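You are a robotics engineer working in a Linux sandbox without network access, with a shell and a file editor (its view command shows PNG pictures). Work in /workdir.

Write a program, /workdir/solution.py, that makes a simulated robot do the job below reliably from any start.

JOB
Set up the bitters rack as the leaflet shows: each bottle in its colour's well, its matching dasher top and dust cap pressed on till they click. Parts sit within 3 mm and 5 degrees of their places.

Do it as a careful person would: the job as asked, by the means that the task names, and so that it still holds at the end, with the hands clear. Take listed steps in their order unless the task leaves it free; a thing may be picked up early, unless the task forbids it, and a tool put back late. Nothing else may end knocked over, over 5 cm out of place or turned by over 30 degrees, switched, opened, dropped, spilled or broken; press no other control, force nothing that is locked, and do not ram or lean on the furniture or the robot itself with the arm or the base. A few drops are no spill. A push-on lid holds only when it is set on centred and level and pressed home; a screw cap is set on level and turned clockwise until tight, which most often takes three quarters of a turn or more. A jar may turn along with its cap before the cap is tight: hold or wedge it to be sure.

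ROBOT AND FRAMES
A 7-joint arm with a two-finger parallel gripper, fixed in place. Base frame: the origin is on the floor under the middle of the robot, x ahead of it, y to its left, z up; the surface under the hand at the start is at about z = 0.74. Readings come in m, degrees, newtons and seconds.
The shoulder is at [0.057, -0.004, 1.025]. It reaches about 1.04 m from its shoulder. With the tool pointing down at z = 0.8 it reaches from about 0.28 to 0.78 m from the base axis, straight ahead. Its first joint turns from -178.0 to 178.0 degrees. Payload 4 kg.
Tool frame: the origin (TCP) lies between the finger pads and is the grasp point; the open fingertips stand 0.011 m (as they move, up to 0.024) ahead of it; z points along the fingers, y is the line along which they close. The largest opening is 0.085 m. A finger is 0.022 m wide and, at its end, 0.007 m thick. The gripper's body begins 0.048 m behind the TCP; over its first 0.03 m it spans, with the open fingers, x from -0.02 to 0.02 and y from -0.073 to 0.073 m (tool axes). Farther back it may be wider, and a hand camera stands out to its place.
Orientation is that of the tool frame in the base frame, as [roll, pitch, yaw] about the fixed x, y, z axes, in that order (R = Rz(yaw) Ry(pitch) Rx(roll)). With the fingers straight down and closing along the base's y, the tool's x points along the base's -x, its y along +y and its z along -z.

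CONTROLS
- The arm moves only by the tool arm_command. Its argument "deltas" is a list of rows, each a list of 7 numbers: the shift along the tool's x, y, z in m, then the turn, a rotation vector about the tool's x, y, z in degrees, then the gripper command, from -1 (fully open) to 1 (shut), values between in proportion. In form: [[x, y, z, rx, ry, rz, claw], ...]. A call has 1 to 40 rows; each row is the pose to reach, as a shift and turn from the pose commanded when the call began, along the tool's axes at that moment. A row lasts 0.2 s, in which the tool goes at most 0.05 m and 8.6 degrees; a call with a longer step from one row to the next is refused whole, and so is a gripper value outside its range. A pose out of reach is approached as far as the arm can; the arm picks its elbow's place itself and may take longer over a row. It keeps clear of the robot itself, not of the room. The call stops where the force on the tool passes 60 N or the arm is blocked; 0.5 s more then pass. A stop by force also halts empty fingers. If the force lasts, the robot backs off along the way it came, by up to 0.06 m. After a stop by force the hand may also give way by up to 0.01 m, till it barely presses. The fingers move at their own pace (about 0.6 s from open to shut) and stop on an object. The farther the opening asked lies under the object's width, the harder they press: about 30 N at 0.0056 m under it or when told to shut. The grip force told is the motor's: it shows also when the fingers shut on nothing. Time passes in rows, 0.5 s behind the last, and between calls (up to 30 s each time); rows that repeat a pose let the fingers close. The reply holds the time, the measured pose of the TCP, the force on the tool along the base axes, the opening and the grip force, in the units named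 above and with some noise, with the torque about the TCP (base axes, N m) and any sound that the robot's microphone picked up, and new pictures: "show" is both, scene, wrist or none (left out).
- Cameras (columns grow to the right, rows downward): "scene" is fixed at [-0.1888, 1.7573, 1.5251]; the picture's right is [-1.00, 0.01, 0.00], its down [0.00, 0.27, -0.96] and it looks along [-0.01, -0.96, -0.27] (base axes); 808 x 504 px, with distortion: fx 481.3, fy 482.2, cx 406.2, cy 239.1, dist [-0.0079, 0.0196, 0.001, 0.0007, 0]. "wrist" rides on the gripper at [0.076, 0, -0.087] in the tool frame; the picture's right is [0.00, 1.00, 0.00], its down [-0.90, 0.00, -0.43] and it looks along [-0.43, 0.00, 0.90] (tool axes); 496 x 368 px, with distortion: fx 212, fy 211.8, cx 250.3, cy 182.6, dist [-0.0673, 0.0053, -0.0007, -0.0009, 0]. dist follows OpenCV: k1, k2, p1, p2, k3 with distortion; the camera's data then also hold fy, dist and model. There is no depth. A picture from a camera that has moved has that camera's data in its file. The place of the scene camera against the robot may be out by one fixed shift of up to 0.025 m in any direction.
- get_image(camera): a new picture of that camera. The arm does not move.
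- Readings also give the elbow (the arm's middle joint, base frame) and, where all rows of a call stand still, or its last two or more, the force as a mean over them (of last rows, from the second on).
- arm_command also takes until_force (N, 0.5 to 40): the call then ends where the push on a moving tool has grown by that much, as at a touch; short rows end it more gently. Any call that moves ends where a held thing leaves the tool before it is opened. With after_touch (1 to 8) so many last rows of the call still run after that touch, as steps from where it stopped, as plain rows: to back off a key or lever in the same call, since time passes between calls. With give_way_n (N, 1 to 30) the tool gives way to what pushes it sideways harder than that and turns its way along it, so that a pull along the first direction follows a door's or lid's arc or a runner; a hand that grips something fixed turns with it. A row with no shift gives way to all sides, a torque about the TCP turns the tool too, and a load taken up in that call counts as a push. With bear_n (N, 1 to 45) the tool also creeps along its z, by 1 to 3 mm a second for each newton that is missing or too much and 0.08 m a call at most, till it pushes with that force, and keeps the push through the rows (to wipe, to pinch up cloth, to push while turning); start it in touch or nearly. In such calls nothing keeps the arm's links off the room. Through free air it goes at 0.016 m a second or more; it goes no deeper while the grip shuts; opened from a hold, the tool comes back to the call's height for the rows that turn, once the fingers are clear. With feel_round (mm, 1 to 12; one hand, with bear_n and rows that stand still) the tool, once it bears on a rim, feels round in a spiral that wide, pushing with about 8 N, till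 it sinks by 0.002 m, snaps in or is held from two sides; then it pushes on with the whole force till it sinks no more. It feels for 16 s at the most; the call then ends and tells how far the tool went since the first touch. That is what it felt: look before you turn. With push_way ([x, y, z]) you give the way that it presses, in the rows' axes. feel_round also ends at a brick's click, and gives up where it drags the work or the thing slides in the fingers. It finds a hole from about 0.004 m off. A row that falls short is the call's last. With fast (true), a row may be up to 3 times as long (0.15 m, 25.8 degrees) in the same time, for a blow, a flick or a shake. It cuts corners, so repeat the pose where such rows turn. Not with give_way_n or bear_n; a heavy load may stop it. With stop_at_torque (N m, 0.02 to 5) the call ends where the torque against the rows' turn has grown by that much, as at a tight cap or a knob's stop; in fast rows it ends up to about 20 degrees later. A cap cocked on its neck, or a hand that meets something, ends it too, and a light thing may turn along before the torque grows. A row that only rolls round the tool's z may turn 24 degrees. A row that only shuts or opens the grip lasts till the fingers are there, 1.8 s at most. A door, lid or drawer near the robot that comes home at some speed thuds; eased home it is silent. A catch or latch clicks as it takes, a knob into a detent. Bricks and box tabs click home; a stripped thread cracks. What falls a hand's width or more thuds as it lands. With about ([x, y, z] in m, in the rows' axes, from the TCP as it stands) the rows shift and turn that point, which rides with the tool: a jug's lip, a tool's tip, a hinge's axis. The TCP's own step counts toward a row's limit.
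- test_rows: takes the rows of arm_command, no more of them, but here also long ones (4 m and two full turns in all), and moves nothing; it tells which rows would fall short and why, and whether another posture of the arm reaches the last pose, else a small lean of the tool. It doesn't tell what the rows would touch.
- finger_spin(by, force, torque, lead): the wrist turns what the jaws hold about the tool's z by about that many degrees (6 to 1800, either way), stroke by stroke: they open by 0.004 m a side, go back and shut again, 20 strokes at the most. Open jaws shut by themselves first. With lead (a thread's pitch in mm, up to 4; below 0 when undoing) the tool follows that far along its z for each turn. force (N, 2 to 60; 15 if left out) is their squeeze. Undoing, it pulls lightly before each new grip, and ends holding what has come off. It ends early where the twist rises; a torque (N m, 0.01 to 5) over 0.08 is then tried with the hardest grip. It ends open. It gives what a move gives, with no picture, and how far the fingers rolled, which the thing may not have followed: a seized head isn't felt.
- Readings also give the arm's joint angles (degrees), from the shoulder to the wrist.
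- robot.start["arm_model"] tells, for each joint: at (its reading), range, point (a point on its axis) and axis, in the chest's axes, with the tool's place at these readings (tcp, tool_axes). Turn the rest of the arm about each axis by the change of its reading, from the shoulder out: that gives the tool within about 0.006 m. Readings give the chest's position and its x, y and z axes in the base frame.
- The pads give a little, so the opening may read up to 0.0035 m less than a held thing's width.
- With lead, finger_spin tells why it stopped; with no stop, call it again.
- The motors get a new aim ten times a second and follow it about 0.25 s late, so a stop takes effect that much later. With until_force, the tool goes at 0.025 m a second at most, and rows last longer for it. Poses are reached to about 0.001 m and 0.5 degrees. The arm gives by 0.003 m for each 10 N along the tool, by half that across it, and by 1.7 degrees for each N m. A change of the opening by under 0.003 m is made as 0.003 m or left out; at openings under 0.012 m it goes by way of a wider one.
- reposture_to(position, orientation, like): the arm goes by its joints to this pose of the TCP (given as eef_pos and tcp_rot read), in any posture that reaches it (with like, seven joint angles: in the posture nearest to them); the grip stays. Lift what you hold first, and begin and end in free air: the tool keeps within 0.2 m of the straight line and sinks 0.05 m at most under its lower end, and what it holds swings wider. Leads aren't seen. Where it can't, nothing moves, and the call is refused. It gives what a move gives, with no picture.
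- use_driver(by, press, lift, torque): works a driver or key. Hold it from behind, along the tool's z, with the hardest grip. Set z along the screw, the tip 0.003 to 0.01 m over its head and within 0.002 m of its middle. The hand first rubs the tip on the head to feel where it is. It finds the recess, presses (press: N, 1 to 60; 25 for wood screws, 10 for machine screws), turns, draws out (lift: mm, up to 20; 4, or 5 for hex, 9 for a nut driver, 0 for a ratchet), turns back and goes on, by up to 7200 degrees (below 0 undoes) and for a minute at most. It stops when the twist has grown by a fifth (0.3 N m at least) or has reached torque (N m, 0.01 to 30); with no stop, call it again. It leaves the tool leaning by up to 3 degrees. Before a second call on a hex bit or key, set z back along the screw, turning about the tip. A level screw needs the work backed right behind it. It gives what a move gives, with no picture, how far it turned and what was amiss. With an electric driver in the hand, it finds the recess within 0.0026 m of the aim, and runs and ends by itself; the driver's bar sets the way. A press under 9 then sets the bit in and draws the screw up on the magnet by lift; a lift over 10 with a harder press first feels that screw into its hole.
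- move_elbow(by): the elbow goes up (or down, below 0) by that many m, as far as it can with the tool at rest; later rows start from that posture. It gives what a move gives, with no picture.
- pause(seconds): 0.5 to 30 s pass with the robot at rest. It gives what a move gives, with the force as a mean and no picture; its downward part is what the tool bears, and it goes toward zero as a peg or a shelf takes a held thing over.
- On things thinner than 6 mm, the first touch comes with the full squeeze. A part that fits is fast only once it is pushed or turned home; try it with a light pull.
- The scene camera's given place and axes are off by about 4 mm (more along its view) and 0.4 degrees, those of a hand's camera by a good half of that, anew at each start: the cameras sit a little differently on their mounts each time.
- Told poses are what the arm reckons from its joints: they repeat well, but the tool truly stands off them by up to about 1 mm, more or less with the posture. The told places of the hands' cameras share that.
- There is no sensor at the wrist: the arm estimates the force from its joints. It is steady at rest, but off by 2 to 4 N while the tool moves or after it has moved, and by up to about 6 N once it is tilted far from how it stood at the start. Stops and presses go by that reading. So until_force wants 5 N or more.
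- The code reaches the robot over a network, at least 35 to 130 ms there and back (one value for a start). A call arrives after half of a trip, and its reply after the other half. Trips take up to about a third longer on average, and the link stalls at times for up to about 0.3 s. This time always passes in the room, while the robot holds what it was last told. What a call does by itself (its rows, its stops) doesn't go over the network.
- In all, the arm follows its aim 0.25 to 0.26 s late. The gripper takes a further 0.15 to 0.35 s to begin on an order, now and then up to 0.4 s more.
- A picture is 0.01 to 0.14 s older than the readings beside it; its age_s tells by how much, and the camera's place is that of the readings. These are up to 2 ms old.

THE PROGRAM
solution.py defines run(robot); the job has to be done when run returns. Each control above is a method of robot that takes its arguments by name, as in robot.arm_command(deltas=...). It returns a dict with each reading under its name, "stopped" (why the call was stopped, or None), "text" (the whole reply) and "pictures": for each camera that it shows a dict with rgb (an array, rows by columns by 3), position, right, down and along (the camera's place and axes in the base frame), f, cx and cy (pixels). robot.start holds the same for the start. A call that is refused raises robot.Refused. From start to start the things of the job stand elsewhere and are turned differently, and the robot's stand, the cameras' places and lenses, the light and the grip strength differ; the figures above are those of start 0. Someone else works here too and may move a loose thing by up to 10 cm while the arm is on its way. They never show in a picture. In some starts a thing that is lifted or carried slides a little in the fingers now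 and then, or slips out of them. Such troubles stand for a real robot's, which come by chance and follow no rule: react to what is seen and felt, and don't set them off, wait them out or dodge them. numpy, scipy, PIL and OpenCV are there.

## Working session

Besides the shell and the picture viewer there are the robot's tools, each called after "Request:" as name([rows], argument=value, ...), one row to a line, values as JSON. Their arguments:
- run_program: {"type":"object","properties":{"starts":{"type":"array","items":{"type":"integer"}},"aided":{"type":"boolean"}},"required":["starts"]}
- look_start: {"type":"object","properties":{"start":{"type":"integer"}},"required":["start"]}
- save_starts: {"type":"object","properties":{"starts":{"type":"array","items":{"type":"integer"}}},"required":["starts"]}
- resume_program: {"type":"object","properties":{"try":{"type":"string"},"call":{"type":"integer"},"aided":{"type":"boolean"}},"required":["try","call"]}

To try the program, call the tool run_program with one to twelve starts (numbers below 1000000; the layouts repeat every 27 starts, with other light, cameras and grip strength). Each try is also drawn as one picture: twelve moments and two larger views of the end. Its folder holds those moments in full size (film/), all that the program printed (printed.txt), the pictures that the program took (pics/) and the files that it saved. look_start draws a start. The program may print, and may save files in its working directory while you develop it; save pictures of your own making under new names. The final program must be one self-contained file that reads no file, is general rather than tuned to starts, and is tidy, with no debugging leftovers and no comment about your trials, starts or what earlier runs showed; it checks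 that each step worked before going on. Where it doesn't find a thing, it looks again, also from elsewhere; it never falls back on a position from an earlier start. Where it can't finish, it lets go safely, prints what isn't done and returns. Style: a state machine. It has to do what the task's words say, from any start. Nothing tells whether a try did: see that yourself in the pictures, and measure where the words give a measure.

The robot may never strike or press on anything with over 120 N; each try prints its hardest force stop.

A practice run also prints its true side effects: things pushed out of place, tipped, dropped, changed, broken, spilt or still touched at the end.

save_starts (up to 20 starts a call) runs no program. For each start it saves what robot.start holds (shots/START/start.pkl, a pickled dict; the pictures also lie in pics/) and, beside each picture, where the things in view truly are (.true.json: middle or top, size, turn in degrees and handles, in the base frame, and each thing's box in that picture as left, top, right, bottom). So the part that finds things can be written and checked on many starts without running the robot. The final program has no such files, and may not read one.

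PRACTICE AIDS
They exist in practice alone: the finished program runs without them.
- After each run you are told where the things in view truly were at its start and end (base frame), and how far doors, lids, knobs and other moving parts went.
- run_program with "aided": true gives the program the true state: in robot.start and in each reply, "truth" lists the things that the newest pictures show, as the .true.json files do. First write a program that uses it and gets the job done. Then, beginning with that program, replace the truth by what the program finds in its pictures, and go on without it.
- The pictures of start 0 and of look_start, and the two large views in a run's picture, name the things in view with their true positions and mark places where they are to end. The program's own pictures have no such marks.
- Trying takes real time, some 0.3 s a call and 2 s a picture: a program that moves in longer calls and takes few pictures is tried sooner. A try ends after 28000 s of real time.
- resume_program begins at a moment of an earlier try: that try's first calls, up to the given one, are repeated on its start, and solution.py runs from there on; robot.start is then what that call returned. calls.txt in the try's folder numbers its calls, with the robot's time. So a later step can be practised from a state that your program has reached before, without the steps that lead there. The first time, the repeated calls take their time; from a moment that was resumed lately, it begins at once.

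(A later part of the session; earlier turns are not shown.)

```bash
cd /workdir; cat src/c_view.py
```

```text
# ---------------------------------------------------------------------------- pictures

COLOURS = ("purple", "yellow", "green", "orange")
WOOD_CHROMA = np.array([0.25, -0.39])  # the table's log(red / green) and log(blue / green)


def ramp(value, zero, one):
    return np.clip((value - zero) / (one - zero), 0, 1)


def chroma(rgb):
    """Log colour ratios and brightness of a picture."""
    soft = cv2.GaussianBlur(rgb.astype(np.float32), (0, 0), 0.7)
    log = np.log(soft + 4)
    return log[..., ::2] - log[..., 1:2], soft.max(-1)


def colour_cast(pictures):
    """The camera's tint, taken from the table, which fills most of the bright pixels."""
    ratios, bright = chroma(np.vstack([picture["rgb"] for picture in pictures]))
    wood = (bright > np.percentile(bright, 70)) & (ratios[..., 0] - ratios[..., 1] > 0.25)
    return (np.median(ratios[wood], 0) - WOOD_CHROMA).astype(np.float32)


def material_maps(ratios, bright):
    """For each material, how much each pixel looks like it (0 to 1)."""
    u, v = np.moveaxis(ratios, -1, 0)
    level = bright / np.percentile(bright, 85)
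    dim, lit = ramp(level, 0.55, 0.2), ramp(bright, 8, 16)
    maps = {
        "purple": ramp(v, -0.2, 0.1) * ramp(u, 0.17, 0.3) * lit,
        "yellow": ramp(v + 0.25 * dim, -0.6, -1.0) * ramp(u + 0.1 * v, 0.52, 0.4) * lit,
        "green": ramp(u, 0.08, -0.14) * ramp(v, -0.2, -0.35) * lit,
        "orange": ramp(v + 0.15 * dim, -0.5, -0.75) * ramp(u + 0.1 * v - 0.15 * dim, 0.38, 0.55) * lit,
        "white": ramp(u - v, 0.48, 0.36) * ramp(level, 0.3, 0.5),
        "brown": ramp(u + 0.6 * v, 0.06, 0.16) * ramp(level, 0.85, 0.7)}
    maps["wood"] = (ramp(np.abs(u + 0.6 * v), 0.14, 0.07) * ramp(np.abs(v + 0.48), 0.26, 0.18)
                    * ramp(level, 0.3, 0.5))
    return maps


def edge_map(rgb):
    """The colour gradient's tensor (xx, xy, yy), relative to the brightness nearby."""
    image = cv2.GaussianBlur(rgb.astype(np.float32), (0, 0), 0.6)
    scale = 8 * (cv2.GaussianBlur(image.mean(-1), (0, 0), 4) + 25)[..., None]
    gx, gy = (cv2.Sobel(image, -1, dx, 1 - dx) / scale for dx in (1, 0))
    return np.stack([(gx * gx).sum(-1), (gx * gy).sum(-1), (gy * gy).sum(-1)], -1)


def sample(image, pixels, method=cv2.INTER_LINEAR):
    if not pixels.size:
        return np.zeros(pixels.shape[:-1] + image.shape[2:])
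    flat = pixels.reshape(-1, pixels.shape[-2], 2).astype(np.float32)
    return cv2.remap(image, flat, None, method).reshape(pixels.shape[:-1] + image.shape[2:])


def mounted(correction):
    """The camera's place and axes in the tool frame, given a shift (m) and a turn (degrees)."""
    spin = Rotation.from_rotvec(correction[..., 3:], degrees=True).as_matrix()
    return CAMERA_AT + correction[..., :3], spin @ CAMERA_AXES


class View:
    """A picture of the wrist camera, prepared for fitting."""

    def __init__(self, shot, cast, correction):
        picture, self.tool_p, self.tool_R, self.opening = shot
        self.focal = np.array([picture["f"], picture.get("fy", picture["f"])], np.float32)
        self.centre = np.array([picture["cx"], picture["cy"]], np.float32)
        self.distortion = [float(k) for k in picture.get("dist", np.zeros(5))]
        ratios, self.brightness = chroma(picture["rgb"])
        self.maps = material_maps(ratios - cast, self.brightness)
        self.edges = edge_map(picture["rgb"])
        self.mount(correction)

    def mount(self, correction):
        at, axes = mounted(correction)
        self.eye, self.axes = self.tool_p + self.tool_R @ at, self.tool_R @ axes
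        self.open = np.zeros(self.edges.shape[:2], np.float32)
        self.open[3:-3, 3:-3] = 1
        for cloud in hand_solids(self.opening):
            self.cover(cloud @ self.tool_R.T + self.tool_p)

    def cover(self, points):
        """Marks what a convex solid hides."""
        local = (points - self.eye) @ self.axes
        local = local[np.hypot(local[:, 0], local[:, 1]) < 2.0 * local[:, 2]]
        if len(local):
            cv2.fillConvexPoly(self.open, cv2.convexHull(np.int32(self.pixels(local).round())), 0)

    def pixels(self, local):
        """Projects points given in the camera's frame."""
        depth = np.maximum(local[..., 2], 0.48 * np.hypot(local[..., 0], local[..., 1]) + 1e-6)
        x, y = local[..., 0] / depth, local[..., 1] / depth
        k1, k2, p1, p2, k3 = self.distortion
        r2 = x * x + y * y
        grow = 1 + r2 * (k1 + r2 * (k2 + r2 * k3)) + 2 * (p1 * y + p2 * x)
        return np.stack([x * grow + p2 * r2, y * grow + p1 * r2], -1) * self.focal + self.centre

    def project(self, points):
        return self.pixels((points - self.eye) @ self.axes)

    def sees(self, points):
        return sample(self.open, self.project(points)) > 0.99

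    def ray(self, pixel):
        flat = (pixel - self.centre) / self.focal
        for _ in range(12):
            flat = flat + (pixel - self.pixels(np.r_[flat, 1])) / self.focal
        return self.axes @ np.r_[flat, 1]

    def spots(self, colour):
        """The ray to each patch of a colour, with the patch's area at unit distance."""
        patch = (self.maps[colour] * self.open > 0.5).astype(np.uint8)
        _, _, stats, middles = cv2.connectedComponentsWithStats(patch)
        return [(self.ray(middle), area / self.focal.prod())
                for middle, area in zip(middles[1:], stats[1:, cv2.CC_STAT_AREA]) if area >= 10]


# ---------------------------------------------------------------------------- fitting

TERM_WEIGHTS = np.array([1.0, 0.3])  # of edges and of material, in a fit's score


@dataclass
class Sketch:
    """What a thing should look like in one view, as points in the thing's own frame."""
    view: View
    edges: np.ndarray
    tangents: np.ndarray
    edge_weights: np.ndarray
    material: str
    probes: np.ndarray
    probe_weights: np.ndarray  # above 0 where the material should show, below 0 where not
    seen: np.ndarray  # the shares of the edges and of the material that nothing hides

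    def terms(self, p, R, camera=None):
        """How well the edges and the material agree with the picture, for many poses."""
        eye, axes = camera or (self.view.eye, self.view.axes)
        origin = rotated(transposed(axes), p - eye)[:, None].astype(np.float32)
        spin = (transposed(R) @ axes).astype(np.float32)
        local = self.edges @ spin + origin
        pixels = self.view.pixels(local)
        step = self.view.pixels(local + 1e-3 * self.tangents @ spin) - pixels
        tx, ty = step[..., 0], step[..., 1]
        xx, xy, yy = np.moveaxis(sample(self.view.edges, pixels, cv2.INTER_CUBIC), -1, 0)
        across = ((xx - yy) * (ty * ty - tx * tx) - 4 * xy * tx * ty) / (tx * tx + ty * ty + 1e-9)
        sharp = np.sqrt(np.maximum(across, 0))
        shown = sample(self.view.maps[self.material], self.view.pixels(self.probes @ spin + origin))
        return np.stack([(sharp / (sharp + 0.15)) @ self.edge_weights, shown @ self.probe_weights], -1)


def sketch(view, p, R, edges, tangents, material, probes, inside, hidden=None):
    """Makes a sketch from those points that the view shows; None if they are too few."""
    def visible(points):
        world = points @ R.T + p
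        return view.sees(world) & (True if hidden is None else ~hidden(world, view.eye))

    length = np.linalg.norm(np.cross(tangents @ R.T, unit(edges @ R.T + p - view.eye)), axis=1)
    on, probed = visible(edges), visible(probes)
    seen = np.array([length[on].sum() / length.sum(), probed[inside].sum() / (inside.sum() + 5)])
    if seen[0] < 0.15:
        return None
    inside = inside[probed]
    weights = np.where(inside, 1 / max(inside.sum(), 1), -1 / max((~inside).sum(), 1))
    return Sketch(view, np.float32(edges[on]), np.float32(tangents[on]), length[on] / length[on].sum(),
                  material, np.float32(probes[probed]), weights, seen)


def climb(score, start, spread, rounds=10, count=80):
    """Maximises a function of many rows at once, by the cross-entropy method."""
    random = np.random.default_rng(0)
    mean, root = np.array(start, float), np.diag(np.array(spread, float))
    for _ in range(rounds):
        half = random.standard_normal((count // 2, len(mean))) @ root.T
        trials = mean + np.vstack([half, -half])
        best = trials[np.argsort(-score(trials))[:count // 6]]
        scatter = (best - mean).T @ (best - mean) / len(best)
        root = np.linalg.cholesky(0.3 * root @ root.T + 0.7 * scatter + 1e-16 * np.eye(len(mean)))
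        mean = best.mean(0)
    return mean


def freedoms(shifts=(), turns=()):
    """Rows of shift (m) and turn (degrees): the ways in which a pose is in doubt, and how much."""
    return np.array([np.r_[v, 0, 0, 0] for v in shifts] + [np.r_[0, 0, 0, v] for v in turns], float)


def level_freedoms(shift, yaw=None):
    return freedoms(shift * np.eye(3)[:2], [] if yaw is None else [yaw * UP])


def displaced(p, R, moves, pivot=None):
    spin = Rotation.from_rotvec(moves[..., 3:], degrees=True).as_matrix()
    pivot = p if pivot is None else pivot
    return pivot + spin @ (p - pivot) + moves[..., :3], spin @ R


@dataclass
class Fit:
    p: np.ndarray
    R: np.ndarray
    edges: float = 0.0
    material: float = 0.0
    seen: float = 0.0  # the share of its edges that the best view shows

    @property
    def score(self):
        return TERM_WEIGHTS @ [self.edges, self.material]

    @property
    def hidden(self):
        return self.edges == 0

    @property
    def good(self):
        """Enough to believe in a part at a new place."""
        return self.edges > 0.25 and self.material > 0.25 and self.score > 0.4

    @property
    def tracked(self):
        """Enough to believe in a part where it is expected."""
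        return self.edges > 0.42 or (self.score > 0.33 and self.material > 0.08)


def refine(model, views, p, R, moves, material, hidden=None, pivot=None, pull=0.0, passes=(1.0, 0.3), rounds=8):
    """Fits a model's pose to the views; `pull` draws it toward the pose given."""
    def pose(x):
        return displaced(p, R, x @ moves, pivot)

    def terms(x):
        poses = pose(x)
        return sum(s.seen * s.terms(*poses) for s in sketches) / (sum(s.seen for s in sketches) + [0, 0.03])

    def score(x):
        return terms(x) @ TERM_WEIGHTS - pull * np.log1p(x * x).sum(1)

    offset = np.zeros(len(moves))
    for spread in passes:
        sketches = [s for s in (model.sketch(view, *pose(offset), material, hidden) for view in views) if s]
        if not sketches:
            return Fit(p, R)
        offset = climb(score, offset, [spread] * len(moves), rounds, 30 * len(moves))
    return Fit(*pose(offset), *terms(offset[None])[0], max(s.seen[0] for s in sketches))


def circle(centre, radius, count):
    """Points and tangents of a level circle."""
    angles = np.arange(count) * 360 / count
    return np.asarray(centre) + radius * heading(angles), heading(angles + 90)


def segment(a, b, count):
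    a, b = np.array(a, float), np.array(b, float)
    return a + np.linspace(0.04, 0.96, count)[:, None] * (b - a), np.tile(unit(b - a), (count, 1))


def joined(curves):
    return tuple(np.vstack(column) for column in zip(*curves))


class Shape:
    """A part that is round about its z, which points up once the part is in its place."""

    def __init__(self, name, profile, rings, coloured, spacing, rests):
        self.name, self.coloured, self.spacing = name, np.array(coloured) / 1e3, spacing / 1e3
        self.rests = [(rise, height / 1e3) for rise, height in rests]
        self.heights, self.radii = np.array(profile, float).T / 1e3
        self.low, self.high, self.girth = self.heights[0], self.heights[-1], self.radii.max()
        self.extent = np.hypot(self.heights, self.radii).max()
        self.rings = joined([circle([0, 0, h / 1e3], r / 1e3, int(6.3 * r / spacing) + 6) for h, r in rings])

    def radius(self, h):
        return np.interp(h, self.heights, self.radii, left=0, right=0)

    def surface(self, p, R):
        """Points all over the part, at a pose."""
        rings = [circle(h * UP, r, 12)[0] for h, r in zip(self.heights, self.radii)]
        return np.vstack(rings) @ R.T + p

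    def distance(self, local):
        """From points to the part, taken as a stack of cylinders."""
        r, h = np.hypot(local[..., :1], local[..., 1:2]), local[..., 2:]
        tall = np.diff(self.heights) > 1e-4
        low, high = self.heights[:-1][tall], self.heights[1:][tall]
        out, past = r - np.maximum(self.radii[:-1], self.radii[1:])[tall], np.maximum(low - h, h - high)
        return (np.hypot(np.maximum(out, 0), np.maximum(past, 0)) + np.minimum(np.maximum(out, past), 0)).min(-1)

    def first_hit(self, points, eye):
        """Where the sight lines through points enter the part: how far past the point, and how high."""
        share = np.linspace(-1, 0.6, 100)
        ahead = (0.6 * share ** 3 + 0.4 * share) * (self.high - self.low)
        walk = points[:, None] + ahead[:, None] * unit(points - eye)[:, None]
        within = np.hypot(walk[..., 0], walk[..., 1]) < self.radius(walk[..., 2]) - 2e-4
        first, hit = within.argmax(1), within.any(1)
        return np.where(hit, ahead[first], np.inf), np.where(hit, walk[np.arange(len(points)), first, 2], np.inf)

    def outline(self, eye):
        """The silhouette and the rings that are visible from a point."""
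        h = np.arange(self.low + self.spacing / 2, self.high, self.spacing)
        r, slope = self.radius(h), (self.radius(h + 1e-4) - self.radius(h - 1e-4)) / 2e-4
        cosine = (r + slope * (eye[2] - h)) / (np.hypot(eye[0], eye[1]) + 1e-9)
        h, r, slope, cosine = (a[np.abs(cosine) < 1] for a in (h, r, slope, cosine))
        curves = [self.rings]
        for side in (-1, 1):
            out = heading(bearing(eye) + side * np.degrees(np.arccos(cosine)))
            curves.append((r[:, None] * out + h[:, None] * UP, unit(slope[:, None] * out + UP)))
        points, tangents = joined(curves)
        visible = self.first_hit(points, eye)[0] > -1e-3
        return points[visible], tangents[visible]

    def sketch(self, view, p, R, colour, hidden=None):
        eye = (view.eye - p) @ R
        edges, tangents = self.outline(eye)
        rim = np.abs(edges[:, 2] - self.coloured.mean()) < np.ptp(self.coloured) / 2 + 1e-4
        across = unit(np.cross(tangents[rim], edges[rim] - eye)) * np.linalg.norm(eye) / view.focal[0]
        probes = np.vstack([edges[rim][i::2] + side * gap * across[i::2]
                            for i, gap in enumerate((1.5, 3.5)) for side in (-1, 1)])
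        height = self.first_hit(probes, eye)[1]
        inside = (height >= self.coloured[0]) & (height <= self.coloured[1])
        return sketch(view, p, R, edges, tangents, colour, probes, inside, hidden)


# Profiles and rings are (height, radius) in mm. Rests are the ways in which a part stays on a level
# surface: the rise of its axis in degrees, and the height of its colour's middle in mm.
BOTTLE = Shape("bottle", [(0, 22), (2, 23.4), (80, 23.4), (86, 21.6), (94, 16.2), (103, 11.8), (128, 11.8)],
               rings=[(9, 23.4), (80, 23.4), (127.7, 11.9), (127.7, 7.8)], coloured=(9, 80), spacing=3.5,
               rests=[(90, 44.5), (0, 23.4)])
TOP = Shape("dasher top", [(-22, 6), (-18, 7.5), (-6.01, 7.5), (-6, 13), (6, 13), (6.01, 4), (20, 4), (30, 2.5)],
            rings=[(-22, 6), (-6, 7.5), (-6, 13), (6, 13), (6, 4), (30, 2.5)], coloured=(-6, 6), spacing=1.8,
            rests=[(0, 13), (90, 22), (24, 14.3), (-23, 14.3)])
CAP = Shape("dust cap", [(0, 8), (26, 8), (28.5, 6.5), (30, 3)],
            rings=[(0, 8), (0, 5), (27, 7.5)], coloured=(0, 30), spacing=1.8, rests=[(90, 15), (0, 8)])
```

```bash
cd /workdir; cat src/d_world.py
```

```text
# ---------------------------------------------------------------------------- the table's things

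TABLE_Z = 0.74
WELL_FLOOR_Z = 0.75


def box_distance(local, half):
    over = np.abs(local) - half
    return np.linalg.norm(np.maximum(over, 0), axis=-1) + np.minimum(over.max(-1), 0)


class Tray:
    """A box with a row of four round holes. Its frame lies on its top, with x toward its back."""

    def __init__(self, depth, length, height, material, pitch, hole_radius, hole_x):
        self.half = np.array([depth, length, height]) / 2
        self.height, self.material, self.extent = height, material, np.linalg.norm(self.half * [1, 1, 2])
        self.holes = np.array([[hole_x, k * pitch, 0] for k in (-1.5, -0.5, 0.5, 1.5)])
        corners = self.half * [[-1, -1, 0], [-1, 1, 0], [1, 1, 0], [1, -1, 0]]
        sides = [segment(a, b, int(np.linalg.norm(b - a) / 0.008))
                 for a, b in zip(corners, np.roll(corners, -1, 0))]
        self.border, along = joined(sides)
        self.outward = np.cross(UP, along)
        rings = [circle(hole, hole_radius, int(900 * hole_radius) + 6) for hole in self.holes]
        self.curves = joined(sides + rings)

    def sketch(self, view, p, R, material, hidden=None):
        facing = np.sum(self.outward * ((view.eye - p) @ R - self.border), axis=1) > 0
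        beside = self.border + 0.005 * self.outward - np.outer(facing, self.height * UP)
        probes = np.vstack([self.border - 0.005 * self.outward, beside])
        inside = np.arange(len(probes)) < len(beside)
        return sketch(view, p, R, *self.curves, material, probes, inside, hidden)

    def pattern(self, x, y):
        """Where its material and where the table show from above."""
        outside = np.maximum(np.abs(x) - self.half[0], np.abs(y) - self.half[1])
        return outside < 0, (outside > 0) & (outside < 0.025)

    def distance(self, local):
        return box_distance(local + self.half[2] * UP, self.half)


class Leaflet:
    """A board that leans back. Its frame lies in the middle of its lower edge."""
    height, material, extent = 0.0, "white", 0.4
    half = np.array([0.0965, 0.21, 0.1325])
    rise = np.array([0.186, 0, 0.265])

    def __init__(self):
        ends = self.half * [[0, -1, 0], [0, 1, 0]]
        self.curves = joined([segment(*ends, 40)] + [segment(end, end + self.rise, 15) for end in ends])
        self.probes = np.vstack([segment(*ends, 40)[0] + shift for shift in (0.025 * self.rise, [-0.012, 0, 0])])

    def sketch(self, view, p, R, material, hidden=None):
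        return sketch(view, p, R, *self.curves, material, self.probes, np.arange(80) < 40, hidden)

    def pattern(self, x, y):
        along, end = np.abs(y) < self.half[1], np.abs(np.abs(y) - self.half[1] - 0.03) < 0.03
        return along & (x > 0) & (x < 0.04), (along & (x < 0) & (x > -0.03)) | (end & (np.abs(x) < 0.03))

    def distance(self, local):
        face = local @ unit(self.rise[::-1] * [-1, 0, 1]) - 0.004
        return np.maximum(box_distance(local - self.half * [1, 0, 1], self.half), face)


RACK = Tray(0.080, 0.305, 0.040, "brown", pitch=0.074, hole_radius=0.0247, hole_x=0.0)
BLOCK = Tray(0.110, 0.200, 0.022, "white", pitch=0.048, hole_radius=0.0084, hole_x=0.025)
LEAFLET = Leaflet()
RACK_TABS = np.array([[0, -0.165], [0, 0.165]])  # of brass, on the table at its ends


class Mosaic:
    """The views laid together on a level plane."""
    cell = 0.005

    def __init__(self, views, z):
        x, y = np.meshgrid(np.arange(-0.4, 1.2, self.cell), np.arange(-1.1, 1.1, self.cell), indexing="ij")
        self.points = np.stack([x, y, np.full_like(x, z)], -1)
        self.views = [(view, view.project(self.points)) for view in views]
        self.count = sum(sample(view.open, pixels) for view, pixels in self.views) + 1e-3

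    def layer(self, material):
        total = sum(sample(view.maps[material] * view.open, pixels) for view, pixels in self.views)
        return np.float32(total / self.count)

    def match(self, model):
        """The pose at which a model's pattern fits best, with its back away from the robot."""
        own, wood = self.layer(model.material), self.layer("wood")
        span = np.arange(-56, 57) * self.cell
        offsets = np.stack(np.meshgrid(span, span, [0], indexing="ij"), -1)[:, :, 0]
        found = []
        for yaw in range(-180, 180, 5):
            local = offsets @ turn(2, yaw)
            inside, around = (np.float32(m / m.sum()) for m in model.pattern(local[..., 0], local[..., 1]))
            score = cv2.filter2D(own - wood, -1, inside) + cv2.filter2D(wood - own, -1, around)
            score[self.points @ heading(yaw) <= 0] = 0
            best = np.unravel_index(score.argmax(), score.shape)
            found.append((score[best], yaw, self.points[best]))
        score, yaw, p = max(found, key=lambda match: match[0])
        return score, p, turn(2, yaw)


def find_fixture(model, views):
    score, p, R = Mosaic(views, TABLE_Z + model.height).match(model)
    if score < 0.9:
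        return None
    return refine(model, views, p, R, level_freedoms(0.008, 2.0), model.material, passes=(1, 0.5, 0.2))


def pad_sketch(views):
    """The edges of the open finger pads, which stand still in all views."""
    blend = copy.copy(views[0])
    blend.edges = np.mean([view.edges for view in views], axis=0)
    x, tip, rear = 0.00975, 0.0088, -0.0262
    curves = []
    for side in (-1, 1):
        face, seam, back = side * (blend.opening / 2 + np.array([-0.0001, 0.0027, 0.0077]))
        curves += [segment([x, face, tip], [x, back, tip], 10), segment([x, face, tip], [-x, face, tip], 12),
                   segment([-x, face, tip], [-x, face, rear], 16), segment([x, seam, tip], [x, seam, rear], 14),
                   segment([x, back, tip], [x, back, rear], 14), segment([x, seam, rear], [x, back, rear], 8)]
    edges, tangents = np.float32(joined(curves))
    return Sketch(blend, edges, tangents, np.full(len(edges), 1 / len(edges)), "wood", edges[:1], np.zeros(1), None)


def calibrate(views, trays):
    """The shift and turn of the camera on its mount at which the pads and the trays fit all views."""
    scale = np.repeat([0.002, 0.25], 3)
    moves = level_freedoms(0.002, 0.3)
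    pads = pad_sketch(views)
    sketches = [[s for s in (model.sketch(view, fit.p, fit.R, model.material) for view in views) if s]
                for model, fit in trays]

    def pad_score(x):
        return pads.terms(np.zeros(3), np.eye(3), mounted(x * scale))[:, 0]

    def score(x):
        at, axes = mounted(x[:, :6] * scale)
        total = 4 * pad_score(x[:, :6]) - 0.004 * np.sum(x[:, :6] ** 2, axis=1)
        for i, (_, fit) in enumerate(trays):
            pose = displaced(fit.p, fit.R, x[:, 6 + 3 * i:9 + 3 * i] @ moves)
            for s in sketches[i]:
                camera = s.view.tool_p + at @ s.view.tool_R.T, s.view.tool_R @ axes
                total += s.seen[0] * s.terms(*pose, camera)[:, 0]
        return total

    shift = climb(lambda x: pad_score(np.c_[x, 0 * x]), np.zeros(3), np.full(3, 1.5), count=3000)
    start = np.r_[shift, np.zeros(3 + 3 * len(trays))]
    spread = np.r_[0.25, 0.25, 0.25, np.ones(len(start) - 3)]
    return climb(score, start, spread, rounds=20, count=240)[:6] * scale


@dataclass(eq=False)
class Part:
    shape: Shape
    colour: str
    base: "Part" = None  # what it belongs on; None for a bottle
    p: np.ndarray = None  # None while its place is unknown
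    R: np.ndarray = None
    trace: np.ndarray = None  # where it was before it went missing
    done: bool = False
    setbacks: int = 0
    searches: int = 0

    def __str__(self):
        return f"{self.colour} {self.shape.name}"

    @property
    def axis(self):
        return self.R[:, 2]

    @property
    def middle(self):
        return self.p + self.shape.coloured.mean() * self.axis

    @property
    def lying(self):
        return self.axis[2] < 0.7

    def reverse(self):
        """Swaps its ends."""
        self.p, self.R = 2 * self.middle - self.p, self.R @ turn(0, 180)

    def lose(self, trace):
        self.p, self.trace, self.done, self.searches = None, trace, False, 0
        self.setbacks += 1


SEATS = {TOP: 0.134, CAP: 0.006}  # how far a part's origin lies above its base's
USUAL_SCORE = {BOTTLE: 0.8, TOP: 0.65, CAP: 0.8}
LOOKS_ALIKE = {BOTTLE: 0.12, TOP: 0.02, CAP: 0.3}  # by how much a part may fit better the wrong way round


class World:
    """What is known to stand on the table."""

    def __init__(self):
        self.fixtures = {}
        self.wells = {}
        self.table = np.zeros((0, 3))
        self.bare = np.zeros((0, 3))
        self.parts = []
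        for colour in COLOURS:
            base = None
            for shape in (BOTTLE, TOP, CAP):
                base = Part(shape, colour, base)
                self.parts.append(base)

    def stack(self, colour):
        return [part for part in self.parts if part.colour == colour]

    def home(self, part):
        """Where a part's origin belongs."""
        if part.base:
            return part.base.p + SEATS[part.shape] * UP
        rack = self.fixtures[RACK]
        return np.r_[(rack.p + rack.R @ RACK.holes[self.wells[part.colour]])[:2], WELL_FLOOR_Z]

    def has_home(self, part):
        return part.base.done if part.base else bool(self.wells)

    def is_home(self, part):
        if part.p is None or not self.has_home(part):
            return False
        return np.linalg.norm(part.p - self.home(part)) < 0.005 and angle_between(part.axis, UP) < 6

    def is_blocked(self, part):
        """Tells whether something else is in the way down to a part's home."""
        column = self.home(part) + np.arange(0, 0.1, 0.01)[:, None] * UP
        return self.distance(column, [RACK, part, part.base]).min() < part.shape.girth + 0.002

    def solids(self, without=()):
        fixtures = [(model, fit.p, fit.R) for model, fit in self.fixtures.items() if model not in without]
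        return fixtures + [(part.shape, part.p, part.R) for part in self.parts
                           if part.p is not None and part not in without]

    def distance(self, points, without=(), within=0.06):
        """From each point to the nearest thing; the table itself does not count."""
        flat = points.reshape(-1, 3)
        nearest = np.full(len(flat), within)
        for model, p, R in self.solids(without):
            offset = flat - p
            near = np.einsum("ij,ij->i", offset, offset) < (model.extent + within) ** 2
            nearest[near] = np.minimum(nearest[near], model.distance(offset[near] @ R))
        return nearest.reshape(points.shape[:-1])

    def shade(self, *without):
        """A test of which points other things hide from an eye."""
        def hidden(points, eye):
            steps = np.r_[0.004:0.05:0.006, 0.05:np.linalg.norm(eye - points[0]):0.012]
            walk = points[:, None] + steps[:, None] * unit(eye - points)[:, None]
            return (self.distance(walk, without, within=0.005) < 0).any(1)
        return hidden

    def refit(self, model, views):
        old = self.fixtures[model]
        fit = refine(model, views, old.p, old.R, level_freedoms(0.0015, 0.3), model.material,
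                     self.shade(model), pull=0.002)
        if fit.edges > 0.15:
            self.fixtures[model] = fit

    def map_table(self, views):
        """Notes where the table lies, and where it is bare for a hand's width all round."""
        mosaic = Mosaic(views, TABLE_Z)
        wood, grid = mosaic.layer("wood"), np.s_[::4, ::4]
        self.table = mosaic.points[grid][cv2.blur(wood, (9, 9))[grid] > 0.5]
        self.bare = mosaic.points[grid][cv2.erode(cv2.blur(wood, (9, 9)), np.ones((33, 33)))[grid] > 0.5]

    def read_labels(self, views):
        """Gives each colour the well that has a label of that colour in front of it."""
        rack = self.fixtures[RACK]
        patch = np.array([[0, y, z] for y in np.linspace(-0.025, 0.025, 9) for z in (-0.012, -0.02, -0.028)])
        votes = np.zeros((4, 4))
        for side in (-1, 1):
            for i, hole in enumerate(RACK.holes):
                points = (patch + hole + [side * RACK.half[0], 0, 0]) @ rack.R.T + rack.p
                for view in views:
                    facing = max(0, side * unit(view.eye - points[0]) @ rack.R[:, 0])
                    votes[:, i] += [facing * sample(view.maps[colour] * view.open, view.project(points)).mean()
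                                    for colour in COLOURS]
        rows, wells = linear_sum_assignment(votes, maximize=True)
        if np.sort(votes[rows, wells])[1] > 0.15:
            self.wells = dict(zip(COLOURS, wells))

    def floor(self, p):
        """The height of the level surface under a point."""
        for tray in (RACK, BLOCK):
            if tray in self.fixtures:
                fit = self.fixtures[tray]
                local = (p - fit.p) @ fit.R
                if tray is RACK and np.hypot(*(local - tray.holes)[:, :2].T).min() < 0.015:
                    return WELL_FLOOR_Z
                if np.all(np.abs(local[:2]) < tray.half[:2]):
                    return TABLE_Z + tray.height
        return TABLE_Z

    def explains(self, part, eye, ray):
        """Tells whether a patch of the part's colour belongs to some other known thing."""
        walk = eye + np.linspace(0, 1, 150)[:, None] * ray * (TABLE_Z - eye[2]) / ray[2]
        for other in self.stack(part.colour):
            if other is not part and other.p is not None:
                if other.shape.distance((walk - other.p) @ other.R).min() < 0.002:
                    return True
        rack, leaflet = self.fixtures[RACK], self.fixtures.get(LEAFLET)
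        from_tabs = np.linalg.norm(((walk[-1] - rack.p) @ rack.R)[:2] - RACK_TABS, axis=1)
        if part.colour == "yellow" and from_tabs.min() < 0.013:
            return True
        return leaflet is not None and LEAFLET.distance((walk - leaflet.p) @ leaflet.R).min() < 0

    @staticmethod
    def shown(part, points, view):
        """How much of a part's colour a view shows where it would be, were its middle at these points."""
        near = 0.9 * part.shape.girth * unit((view.eye - points) * [1, 1, 0])
        probes = np.stack([points, points + near, points + near - 0.3 * np.ptp(part.shape.coloured) * UP])
        return sample(view.maps[part.colour] * view.open, view.project(probes)).max(0)

    def places(self, part, views):
        """Points over the table at which the views agree on the part's colour, the likeliest first."""
        shape, found = part.shape, []
        full = 2 * shape.girth * max(np.ptp(shape.coloured), 1.6 * shape.girth)
        levels = (TABLE_Z, WELL_FLOOR_Z, TABLE_Z + BLOCK.height, TABLE_Z + RACK.height)
        for view in views:
            for ray, area in view.spots(part.colour):
                if ray[2] > -0.2 or self.explains(part, view.eye, ray):
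                    continue
                for level, (_, height) in itertools.product(levels, shape.rests[:2]):
                    depth = (level + height - view.eye[2]) / ray[2]
                    point = view.eye + depth * ray
                    if (0.06 < area * depth ** 2 / np.linalg.norm(ray) / full < 1.8 and self.floor(point) == level
                            and np.any(np.linalg.norm(self.table - point, axis=1) < 0.12)
                            and (shape is BOTTLE or self.distance(point, [part]) > 0.003)):
                        found.append(point)
        if not found:
            return []
        points, hidden = np.array(found), self.shade(part)
        seen = np.array([view.sees(points) & ~hidden(points, view.eye) for view in views])
        shown = np.array([self.shown(part, points, view) for view in views])
        agreement = (shown * seen).sum(0) / (seen.sum(0) + 0.5)
        chosen = []
        for i in np.argsort(-agreement):
            if agreement[i] > max(0.2, 0.4 * agreement.max()):
                if all(np.linalg.norm(points[i] - p) > 1.5 * shape.girth for p in chosen):
                    chosen.append(points[i])
        return chosen[:4]

    def polish(self, part, views, p, R, shift=0.002):
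        """Fits a resting part from a pose that is nearly right. A bottle may be stuck askew in a well."""
        moves = level_freedoms(shift, None if R[2, 2] > 0.99 else 3)
        fit = refine(part.shape, views, p, R, moves, part.colour, self.shade(part))
        if part.shape is BOTTLE and fit.edges < 0.45 and p[2] < TABLE_Z + RACK.height and self.floor(p) == WELL_FLOOR_Z:
            moves = freedoms(np.diag([0.002, 0.002, 0.005]), 5 * np.eye(3)[:2])
            askew = refine(BOTTLE, views, p, R, moves, part.colour, self.shade(part),
                           pivot=np.r_[p[:2], TABLE_Z + RACK.height], passes=(1.0, 0.5, 0.2))
            if askew.edges > max(fit.edges + 0.12, 0.45):
                return askew
        return fit

    def fit_at(self, part, point, views):
        """The resting pose near a point that fits the views best."""
        def quality(view):
            return (0.1 + self.shown(part, point[None], view)[0]) / np.linalg.norm(view.eye - point)

        shape, views, fits = part.shape, sorted(views, key=quality, reverse=True)[:3], []
        for rise, height in shape.rests:
            middle = np.r_[point[:2], self.floor(point) + height]
            for yaw in [0] if rise == 90 else range(0, 360, 20):
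                R = turn(2, yaw) @ turn(1, 90 - rise)
                fits.append(refine(shape, views[:2], middle - shape.coloured.mean() * R[:, 2], R,
                                   level_freedoms(0.3 * shape.girth, None if rise == 90 else 7), part.colour,
                                   pivot=middle, passes=(1.0,), rounds=6 if rise == 90 else 3))
            if len(fits) == 1 and fits[0].score > 0.72:
                break
        fits.sort(key=lambda fit: -fit.score)
        return max((self.polish(part, views, fit.p, fit.R) for fit in fits[:4]), key=lambda fit: fit.score)

    def candidates(self, part, views):
        """The poses at which the views may show a missing part, its home among them."""
        fits = [self.fit_at(part, point, views) for point in self.places(part, views)]
        if self.has_home(part):
            fit = self.polish(part, views, self.home(part), np.eye(3))
            if np.linalg.norm(fit.p - self.home(part)) < 0.0035 and fit.edges > 0.45:
                fits.append(fit)
        return [fit for fit in fits if fit.good]

    def find(self, views, sure=False):
        """Looks all over the views for the missing parts; of two that claim one place, the likelier gets it."""
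        for shapes in ([BOTTLE], [TOP, CAP]):
            claims = [(fit.score - USUAL_SCORE[part.shape] - 0.2 * ramp(fit.seen, 0.6, 0.2), part, fit)
                      for part in self.parts if part.p is None and part.shape in shapes
                      for fit in self.candidates(part, views)
                      if not sure or (fit.score > 0.85 * USUAL_SCORE[part.shape] and fit.seen > 0.5)]
            for _, part, fit in sorted(claims, key=lambda claim: -claim[0]):
                middle = fit.p + part.shape.coloured.mean() * fit.R[:, 2]
                if part.p is None and self.distance(middle, [RACK, part.base]) > 0.002:
                    part.p, part.R = fit.p, fit.R

    def observe(self, part, view):
        """Measures a loose part anew, near where it was; tells whether it may still be there."""
        fits = [self.polish(part, [view], part.p, part.R)]
        if not self.is_home(part):
            fits.append(self.fit_at(part, part.middle, [view]))
        fit = max(fits, key=lambda fit: fit.score - LOOKS_ALIKE[part.shape] * (fit.R[:, 2] @ part.axis < -0.5))
        if fit.tracked:
            part.p, part.R = fit.p, fit.R
            if part.shape is CAP and part.lying:
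                self.tell_ends(part, view)
        return fit.tracked or fits[0].seen < 0.35

    def tell_ends(self, cap, view):
        """Sets a lying cap the right way round, by whether its near end shows the dark hole."""
        facing, trial = unit(view.eye - cap.middle) @ cap.axis, copy.copy(cap)
        if facing > 0:
            trial.reverse()
        fit = self.polish(cap, [view], trial.p, trial.R)
        mouth = fit.p + np.linspace(-0.001, 0.003, 5)[:, None] * fit.R[:, 2]
        if abs(facing) > 0.42 and view.sees(mouth).all() and not self.shade(cap)(mouth, view.eye).any():
            across = np.outer([0, -0.006, 0.006], unit(np.cross(cap.axis, UP)))
            middle, left, right = np.log(sample(view.brightness, view.project(mouth + across[:, None])) + 4)
            hollow = np.min(middle - (left + right) / 2) < -0.6
            if hollow == (facing > 0):
                cap.reverse()

    def missing_from(self, view):
        """The parts whose places the view shows to be empty."""
        gone = []
        for part in self.parts:
            if part.p is not None and np.linalg.norm(part.middle - view.eye) < 0.45:
                drawn = part.shape.sketch(view, part.p, part.R, part.colour, self.shade(part))
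                if (drawn and drawn.seen.min() > 0.6 and drawn.terms(part.p[None], part.R[None])[0, 1] < 0.1
                        and not self.polish(part, [view], part.p, part.R).tracked):
                    gone.append(part)
        return gone
```

```bash
cd /workdir; cat src/e_plan.py
```

```text
# ---------------------------------------------------------------------------- planning

@dataclass
class Hold:
    """A place at which the fingers can take a part, from all sides."""
    heights: tuple  # the lowest that a finger may go, and the highest that the contact may lie
    width: float
    bite: float  # from the contact to the fingertips
    spare: float  # how much of the bite may be given up to keep the fingertips off the table
    leans: tuple = (0, 130)  # between the fingers and the part's axis
    cost: float = 0.0
    final: bool = True  # whether the part can go home while it is held so
    endwise: bool = False  # whether the fingers close along the part's axis
    slant: float = 0.3  # the sine of the most by which one finger may stand over the other
    wobble: float = 4.5  # the least turn in the hand that a picture tells for sure, in degrees


@dataclass
class Handling:
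    depth: float  # how far the part goes into its place
    hover: float  # the gap at which the camera sees both the part and its place
    force: float  # the push with which it is put in
    lean: float  # the best angle between the fingers and the part's axis
    ranging: tuple  # by how much a picture overrates its distance in the hand, and the doubt in that
    trust: float  # the weight of a picture of its place, taken while it hovers
    holds: list
    crown: float = None  # the height of the face on which it is pressed home
    straddle: float = None  # the opening with which it is pressed


HANDLING = {
    BOTTLE: Handling(0.030, 0.020, 16.0, 0, (-0.0007, 0.0015), 1.0, [
        Hold((0.104, 0.122), 0.0236, 0.012, 0.0, (0, 50), wobble=2.0),
        Hold((0.068, 0.068), 0.0468, 0.016, 0.008, (60, 120)),
        Hold((0.045, 0.045), 0.0468, 0.012, 0.006, (50, 130), 3.0, final=False, slant=0.45),
        Hold((0.018, 0.018), 0.0468, 0.012, 0.006, (50, 130), 3.0, final=False, slant=0.45)]),
    TOP: Handling(0.016, 0.040, 7.0, 70, (0.002, 0.004), 0.3, [
        Hold((-0.005, 0.007), 0.026, 0.009, 0.004, (50, 130), wobble=3.0),
        Hold((-0.007, -0.007), 0.026, 0.008, 0.004, (50, 130), 2.5, final=False),
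        Hold((0.0, 0.0), 0.012, -0.0082, 0.0, cost=1.5, final=False, endwise=True, slant=0.45),
        Hold((-0.025, -0.025), 0.015, 0.005, 0.003, (50, 130), 3.0, final=False),
        Hold((0.025, 0.025), 0.008, 0.007, 0.003, (50, 130), 3.0, final=False)], crown=0.006, straddle=0.0136),
    CAP: Handling(0.024, 0.025, 7.0, 0, (0.003, 0.004), 0.8, [
        Hold((0.009, 0.021), 0.016, 0.008, 0.005),
        Hold((0.015, 0.015), 0.030, 0.007, 0.004, cost=4.0, final=False, endwise=True, slant=0.45)],
        crown=0.030, straddle=0.0)}
GAPS = ((0.012, 0.0), (0.007, 0.2), (0.004, 0.6), (0.0025, 1.2))  # between a finger and the part, with its cost
BOTTLE_BALANCE = 0.055  # the height of its centre of mass; a lying bottle held far from it may swing
STAND_OFF = 0.04  # the last stretch to a part is straight down
ARCHES = ((0, 0), (0, -8), (-10, 5), (0, -16), (-20, 15), (-10, -12), (-30, 25), (0, -30))  # shoulder and elbow
YAWS = turn(2, np.arange(0, 360, 15))
SPINS = np.vstack([YAWS, turn(2, [-23, -7, 7, 23, 157, 173, 187, 203])])


@dataclass
class Plan:
    """How a part is to be held, and where and how turned it is to be put down."""
    part: Part
    hold: Hold
    contact: np.ndarray  # between the pads, in the part's frame
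    grip_p: np.ndarray  # the tool's pose in the part's frame
    grip_R: np.ndarray
    cost: float
    opening: float = FULL_OPENING
    release: float = FULL_OPENING
    q: np.ndarray = None
    spot: np.ndarray = None  # a place on the table; None when the part goes home
    goal_R: np.ndarray = None
    source: tuple = None  # the part's pose before it was taken

    def tool_at(self, p, R):
        return p + R @ self.grip_p, R @ self.grip_R

    def part_at(self, tool_p, tool_R):
        R = tool_R @ self.grip_R.T
        return tool_p - R @ self.grip_p, R

    def regrip(self, tool_p, tool_R, p, R):
        self.grip_p, self.grip_R = (tool_p - p) @ R, R.T @ tool_R


def grips(shape, hold):
    """All the ways to take a part at one of its holds, in the part's frame."""
    low, high = hold.heights
    ways = []
    if hold.endwise:
        for side, shift in itertools.product((-90, 90), (-0.005, 0, 0.005)):
            ways.append((low, turn(0, side) @ turn(1, 90), shift, 100 * abs(shift)))
    for lean in range(-130, 131, 10):
        if not hold.endwise and hold.leans[0] <= abs(lean) <= hold.leans[1]:
            corner = hold.bite * max(np.cos(np.radians(lean)), 0) + 0.011 * abs(np.sin(np.radians(lean)))
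            cost = abs(abs(lean) - HANDLING[shape].lean) / 30 + max(0, -lean) / 60
            ways.append((min(low + corner, high), tool_frame(0, lean), 0.0, cost))
    for height, frame, shift, cost in ways:
        p = height * UP + frame @ [shift, 0, hold.bite - fingertip_reach(hold.width)]
        if shape.distance(hand_body(hold.width + 0.002)[0] @ frame.T + p).min() >= 0:
            yield from ((height * UP, spin @ p, spin @ frame, cost + hold.cost) for spin in SPINS)


class Planner:
    """Chooses grips, places and routes that the arm can reach without touching anything."""

    def __init__(self, kin, world):
        self.kin, self.world = kin, world

    def level(self):
        """A height that clears all parts, wherever someone may have moved them."""
        tops = [part.p[2] + part.shape.high for part in self.world.parts if part.p is not None]
        return max([TABLE_Z + BOTTLE.high] + tops) + 0.025

    def above(self, p, R, rise):
        """The tool's place that much higher, drawn toward the shoulder as far as its reach needs."""
        p = p + rise * UP
        wrist = p - self.kin.hand * R[..., 2] - self.kin.shoulder
        span = 0.975 * (self.kin.upper + self.kin.fore)
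        excess = np.hypot(wrist[..., 0], wrist[..., 1]) - np.sqrt(np.maximum(span ** 2 - wrist[..., 2] ** 2, 0))
        return p - np.maximum(excess, 0)[..., None] * unit(wrist * [1, 1, 0])

    @staticmethod
    def height(p, R, opening):
        """The highest level surface that the hand clears at each pose."""
        points, room = hand_body(opening)
        return (p[:, 2:] + R[:, 2] @ points.T - room).min(1)

    def hand_room(self, p, R, opening, without=()):
        points, room = hand_body(opening)
        return (self.world.distance(p[:, None] + points @ transposed(R), without, within=0.03) - room).min(1)

    def arm_room(self, q):
        tcp, R, elbow, wrist = self.kin.forward(q)
        links = np.concatenate([np.linspace(elbow, wrist, 8), np.linspace(wrist, tcp - 0.13 * R[..., 2], 6)])
        return np.minimum(self.world.distance(links, within=0.1), links[..., 2] - TABLE_Z).min(0) - 0.055

    def rate(self, p, R, rise, width, without):
        """For tool poses: the cost of working there and rising from there, the opening, and the joints."""
        column = np.stack([p, p + STAND_OFF * UP, self.above(p, R, max(rise, STAND_OFF))])
        q, slack = self.kin.inverse(column, np.stack([R] * 3))
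        floor = self.height(p, R, width) - TABLE_Z
        able = np.flatnonzero((slack.min(0) > 3) & (np.ptp(q, axis=0).max(1) < 70) & (floor > 0.001))
        cost, opening = np.full(len(p), np.inf), np.zeros(len(p))
        if len(able):
            p, R, between = p[able], R[able], column[1:, able].mean(0)
            overhead = np.minimum(self.hand_room(between, R, width + 0.02, without), self.arm_room(q[0, able]))
            strain = ramp(slack.min(0), 15, 3) + 2 * ramp(np.abs(q[..., 5]).min(0), 22, 5)
            for gap, price in GAPS:
                wide = min(width + 2 * gap, FULL_OPENING)
                room = np.minimum(self.hand_room(p, R, wide, without), overhead)
                trial = np.where(room > 0.0012, price + strain[able] + 2 * ramp(room, 0.012, 0.001), np.inf)
                opening[able] = np.where(trial < cost[able], wide, opening[able])
                cost[able] = np.minimum(trial, cost[able])
        return cost, opening, q[0]

    def own(self, part):
        """The things that the fingers may come close to when they take a part."""
        return [part, part.base] if self.world.is_home(part) else [part]

    def picks(self, part):
        """The grips with which a part can be taken where it is, the best first."""
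        found = []
        rise = self.level() - part.shape.surface(part.p, part.R)[:, 2].min()
        for hold in HANDLING[part.shape].holds:
            plans = [Plan(part, hold, *grip) for grip in grips(part.shape, hold)]
            p, R = map(np.array, zip(*[plan.tool_at(part.p, part.R) for plan in plans]))
            sunk = np.maximum(self.world.floor(part.middle) + 0.0015 - self.height(p, R, hold.width), 0)
            down = -R[:, 2, 2]
            back = sunk / np.maximum(down, 0.1)
            level = np.abs(R[:, 2, 1]) < hold.slant
            fit = np.flatnonzero(level & (down > 0.2) & (back <= hold.spare))
            rates = self.rate((p - back[:, None] * R[..., 2])[fit], R[fit], rise, hold.width, self.own(part))
            for i, cost, opening, q in zip(fit, *rates):
                if np.isfinite(cost):
                    plan = plans[i]
                    cost += plan.cost + 200 * back[i] + (3 * (1 - down[i]) if hold.endwise else 0)
                    if part.shape is BOTTLE and part.lying:
                        cost += 70 * max(abs(plan.contact[2] - BOTTLE_BALANCE) - 0.015, 0)
                    found.append(replace(plan, grip_p=plan.grip_p - back[i] * plan.grip_R[:, 2],
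                                         cost=cost, opening=opening, q=q))
        return sorted(found, key=lambda plan: plan.cost)

    def finish(self, plan, middle, frames):
        """Completes a plan with the best of several turns of the part about its middle; None if none will do."""
        part = plan.part
        goals = middle - part.shape.coloured.mean() * frames[..., 2]
        p, R = plan.tool_at(goals, frames)
        rise = self.level() - part.shape.surface(goals[0], frames[0])[:, 2].min()
        own = [part] if plan.spot is not None else [part, part.base]
        cost, opening, q = self.rate(p, R, rise, plan.hold.width, own)
        cost += np.abs(q - plan.q).max(1) / 150
        best = cost.argmin()
        if not np.isfinite(cost[best]):
            return None
        return replace(plan, cost=plan.cost + cost[best], spot=None if plan.spot is None else goals[best],
                       goal_R=frames[best], release=opening[best])

    def homeward(self, plan, upright=np.eye(3)):
        if not plan.hold.final:
            return None
        middle = self.world.home(plan.part) + plan.part.shape.coloured.mean() * UP
        return self.finish(replace(plan, spot=None), middle, YAWS @ upright)

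    def aside(self, plan, resting):
        """Completes a plan with a free spot on the table, where the part lies as it does in `resting`."""
        bare, shape = self.world.bare, plan.part.shape
        free = self.world.distance(bare + 0.013 * UP, [plan.part], within=0.11)
        awkward = np.abs(np.linalg.norm(bare - self.kin.shoulder * [1, 1, 0] - TABLE_Z * UP, axis=1) - 0.47)
        price = 4 * awkward - 10 * free + 0.5 * np.linalg.norm(bare - self.kin.forward(plan.q)[0], axis=1)
        height = shape.coloured.mean() * resting[2, 2] - shape.surface(np.zeros(3), resting)[:, 2].min()
        for spot in bare[np.argsort(price)[:30:4]]:
            done = self.finish(replace(plan, spot=spot), spot + height * UP, YAWS @ resting)
            if done:
                return done
        return None

    def plan_home(self, picks):
        """The best way from where a part is straight to its home."""
        best, hopeless = None, set()
        for plan in picks:
            if best and plan.cost > best.cost - 0.3:
                break
            lean = (plan.hold.width, *plan.grip_R[2].round(3))
            if lean not in hopeless:
                done = self.homeward(plan)
                if done is None:
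                    hopeless.add(lean)
                elif best is None or done.cost < best.cost:
                    best = done
        return best

    def plan_aside(self, part):
        """The best way to a spot from which the part is easy to take."""
        plans = (self.aside(plan, part.R) for plan in self.picks(part)[:6])
        return next((plan for plan in plans if plan), None)

    def plan(self, part):
        direct = self.plan_home(self.picks(part))
        detour = None if direct and direct.cost < 4 + 1.5 * part.setbacks else self.plan_aside(part)
        if detour:
            detour.cost += 3
        return min((plan for plan in (direct, detour) if plan), key=lambda plan: plan.cost, default=None)

    def hemmed_in(self, part):
        """Tells whether a part will be out of the fingers' reach once the bottles stand in the rack."""
        rack = self.world.fixtures[RACK]
        if RACK.distance((part.p - rack.p) @ rack.R) > 0.08:
            return False
        later = copy.copy(self.world)
        later.parts = [replace(other, p=later.home(other), R=np.eye(3)) if other.shape is BOTTLE else other
                       for other in later.parts]
        return not any(plan.hold.final and plan.cost < 4 for plan in Planner(self.kin, later).picks(part))

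    @staticmethod
    def rank(plan):
        """A fallen bottle goes first, as others in the rack would hem it in; else the easiest move does."""
        fallen = plan.part.shape is BOTTLE and plan.part.lying and plan.part.setbacks < 4
        return not fallen, plan.cost + plan.part.setbacks

    def next_move(self, due):
        """The best plan for one of the parts that are due, or for one that has to go aside first."""
        world = self.world
        loose = [part for part in world.parts if part.p is not None and not part.done and part.setbacks < 4]
        if due[0].shape is BOTTLE:
            for part in loose:
                if part.shape is not BOTTLE and self.hemmed_in(part) and (plan := self.plan_aside(part)):
                    return plan
        plans = [plan for part in due if not world.is_blocked(part) and (plan := self.plan(part))]
        if plans:
            return min(plans, key=self.rank)
        for part in loose:
            needed = [p for other in due if other is not part for p in (other.p, world.home(other))]
            if any(np.linalg.norm(part.middle - p) < 0.1 for p in needed) and (plan := self.plan_aside(part)):
                return plan
        return None

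    def still_free(self, plan, p, R):
        """Tells whether a grasp that was planned at a pose holds for the part's newest pose."""
        now_p, now_R = plan.tool_at(plan.part.p, plan.part.R)
        if np.linalg.norm(now_p - p) > 0.012 or np.linalg.norm(rotation_vector(R.T @ now_R)) > 12:
            return False
        return self.hand_room(now_p[None], now_R[None], plan.opening, self.own(plan.part))[0] > 0

    def raised(self, q, rise):
        """The posture in which the tool stands that much higher."""
        p, R = self.kin.forward(q)[:2]
        return self.kin.inverse(self.above(p, R, rise), R)[0]

    def route(self, start, end, load):
        """Joint angles on the way between two postures, over the parts and clear of the leaflet."""
        routes = []
        for rise, (lift, bend) in itertools.product((0, 0.04, 0.09, 0.15), ARCHES):
            first, last = (self.raised(q, rise) if rise else q for q in (start, end))
            via = (first + last) / 2
            via += [0, lift, 0, bend, 0, -(lift + bend) * np.cos(np.radians(via[4])), 0]
            stops = [start, *np.clip([first, via, last], self.kin.low + 2, self.kin.high - 2), end]
            counts = (2, 12, 12, 2) if rise else (0, 12, 12, 0)
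            legs = [np.linspace(a, b, n, endpoint=False) for a, b, n in zip(stops, stops[1:], counts)]
            path = np.vstack(legs + [end])
            p, R = self.kin.forward(path)[:2]
            low = lowest_point(p, R, load)
            sag = low.min() - min(self.level(), low[0], low[-1]) + 0.008
            room = min(self.world.distance(p[:, None] + load @ transposed(R)).min(), self.arm_room(path).min())
            routes.append((min(sag, room - 0.012, 0), path))
            if routes[-1][0] == 0:
                break
        return max(routes, key=lambda route: route[0])[1]

    def stretch(self, path):
        """How many steps of a joint path lie in line for the joints, and nearly so for the tool."""
        for steps in range(len(path) - 1, 1, -1):
            q = path[:steps + 1]
            p = self.kin.forward(q)[0]
            bow = np.linalg.norm(p - np.linspace(p[0], p[-1], len(p)), axis=1).max()
            kink = np.abs(q - np.linspace(q[0], q[-1], len(q))).max()
            if bow < 0.16 and kink < 1 and p[:, 2].min() > min(p[0, 2], p[-1, 2]) - 0.035:
                return steps
        return 1
```

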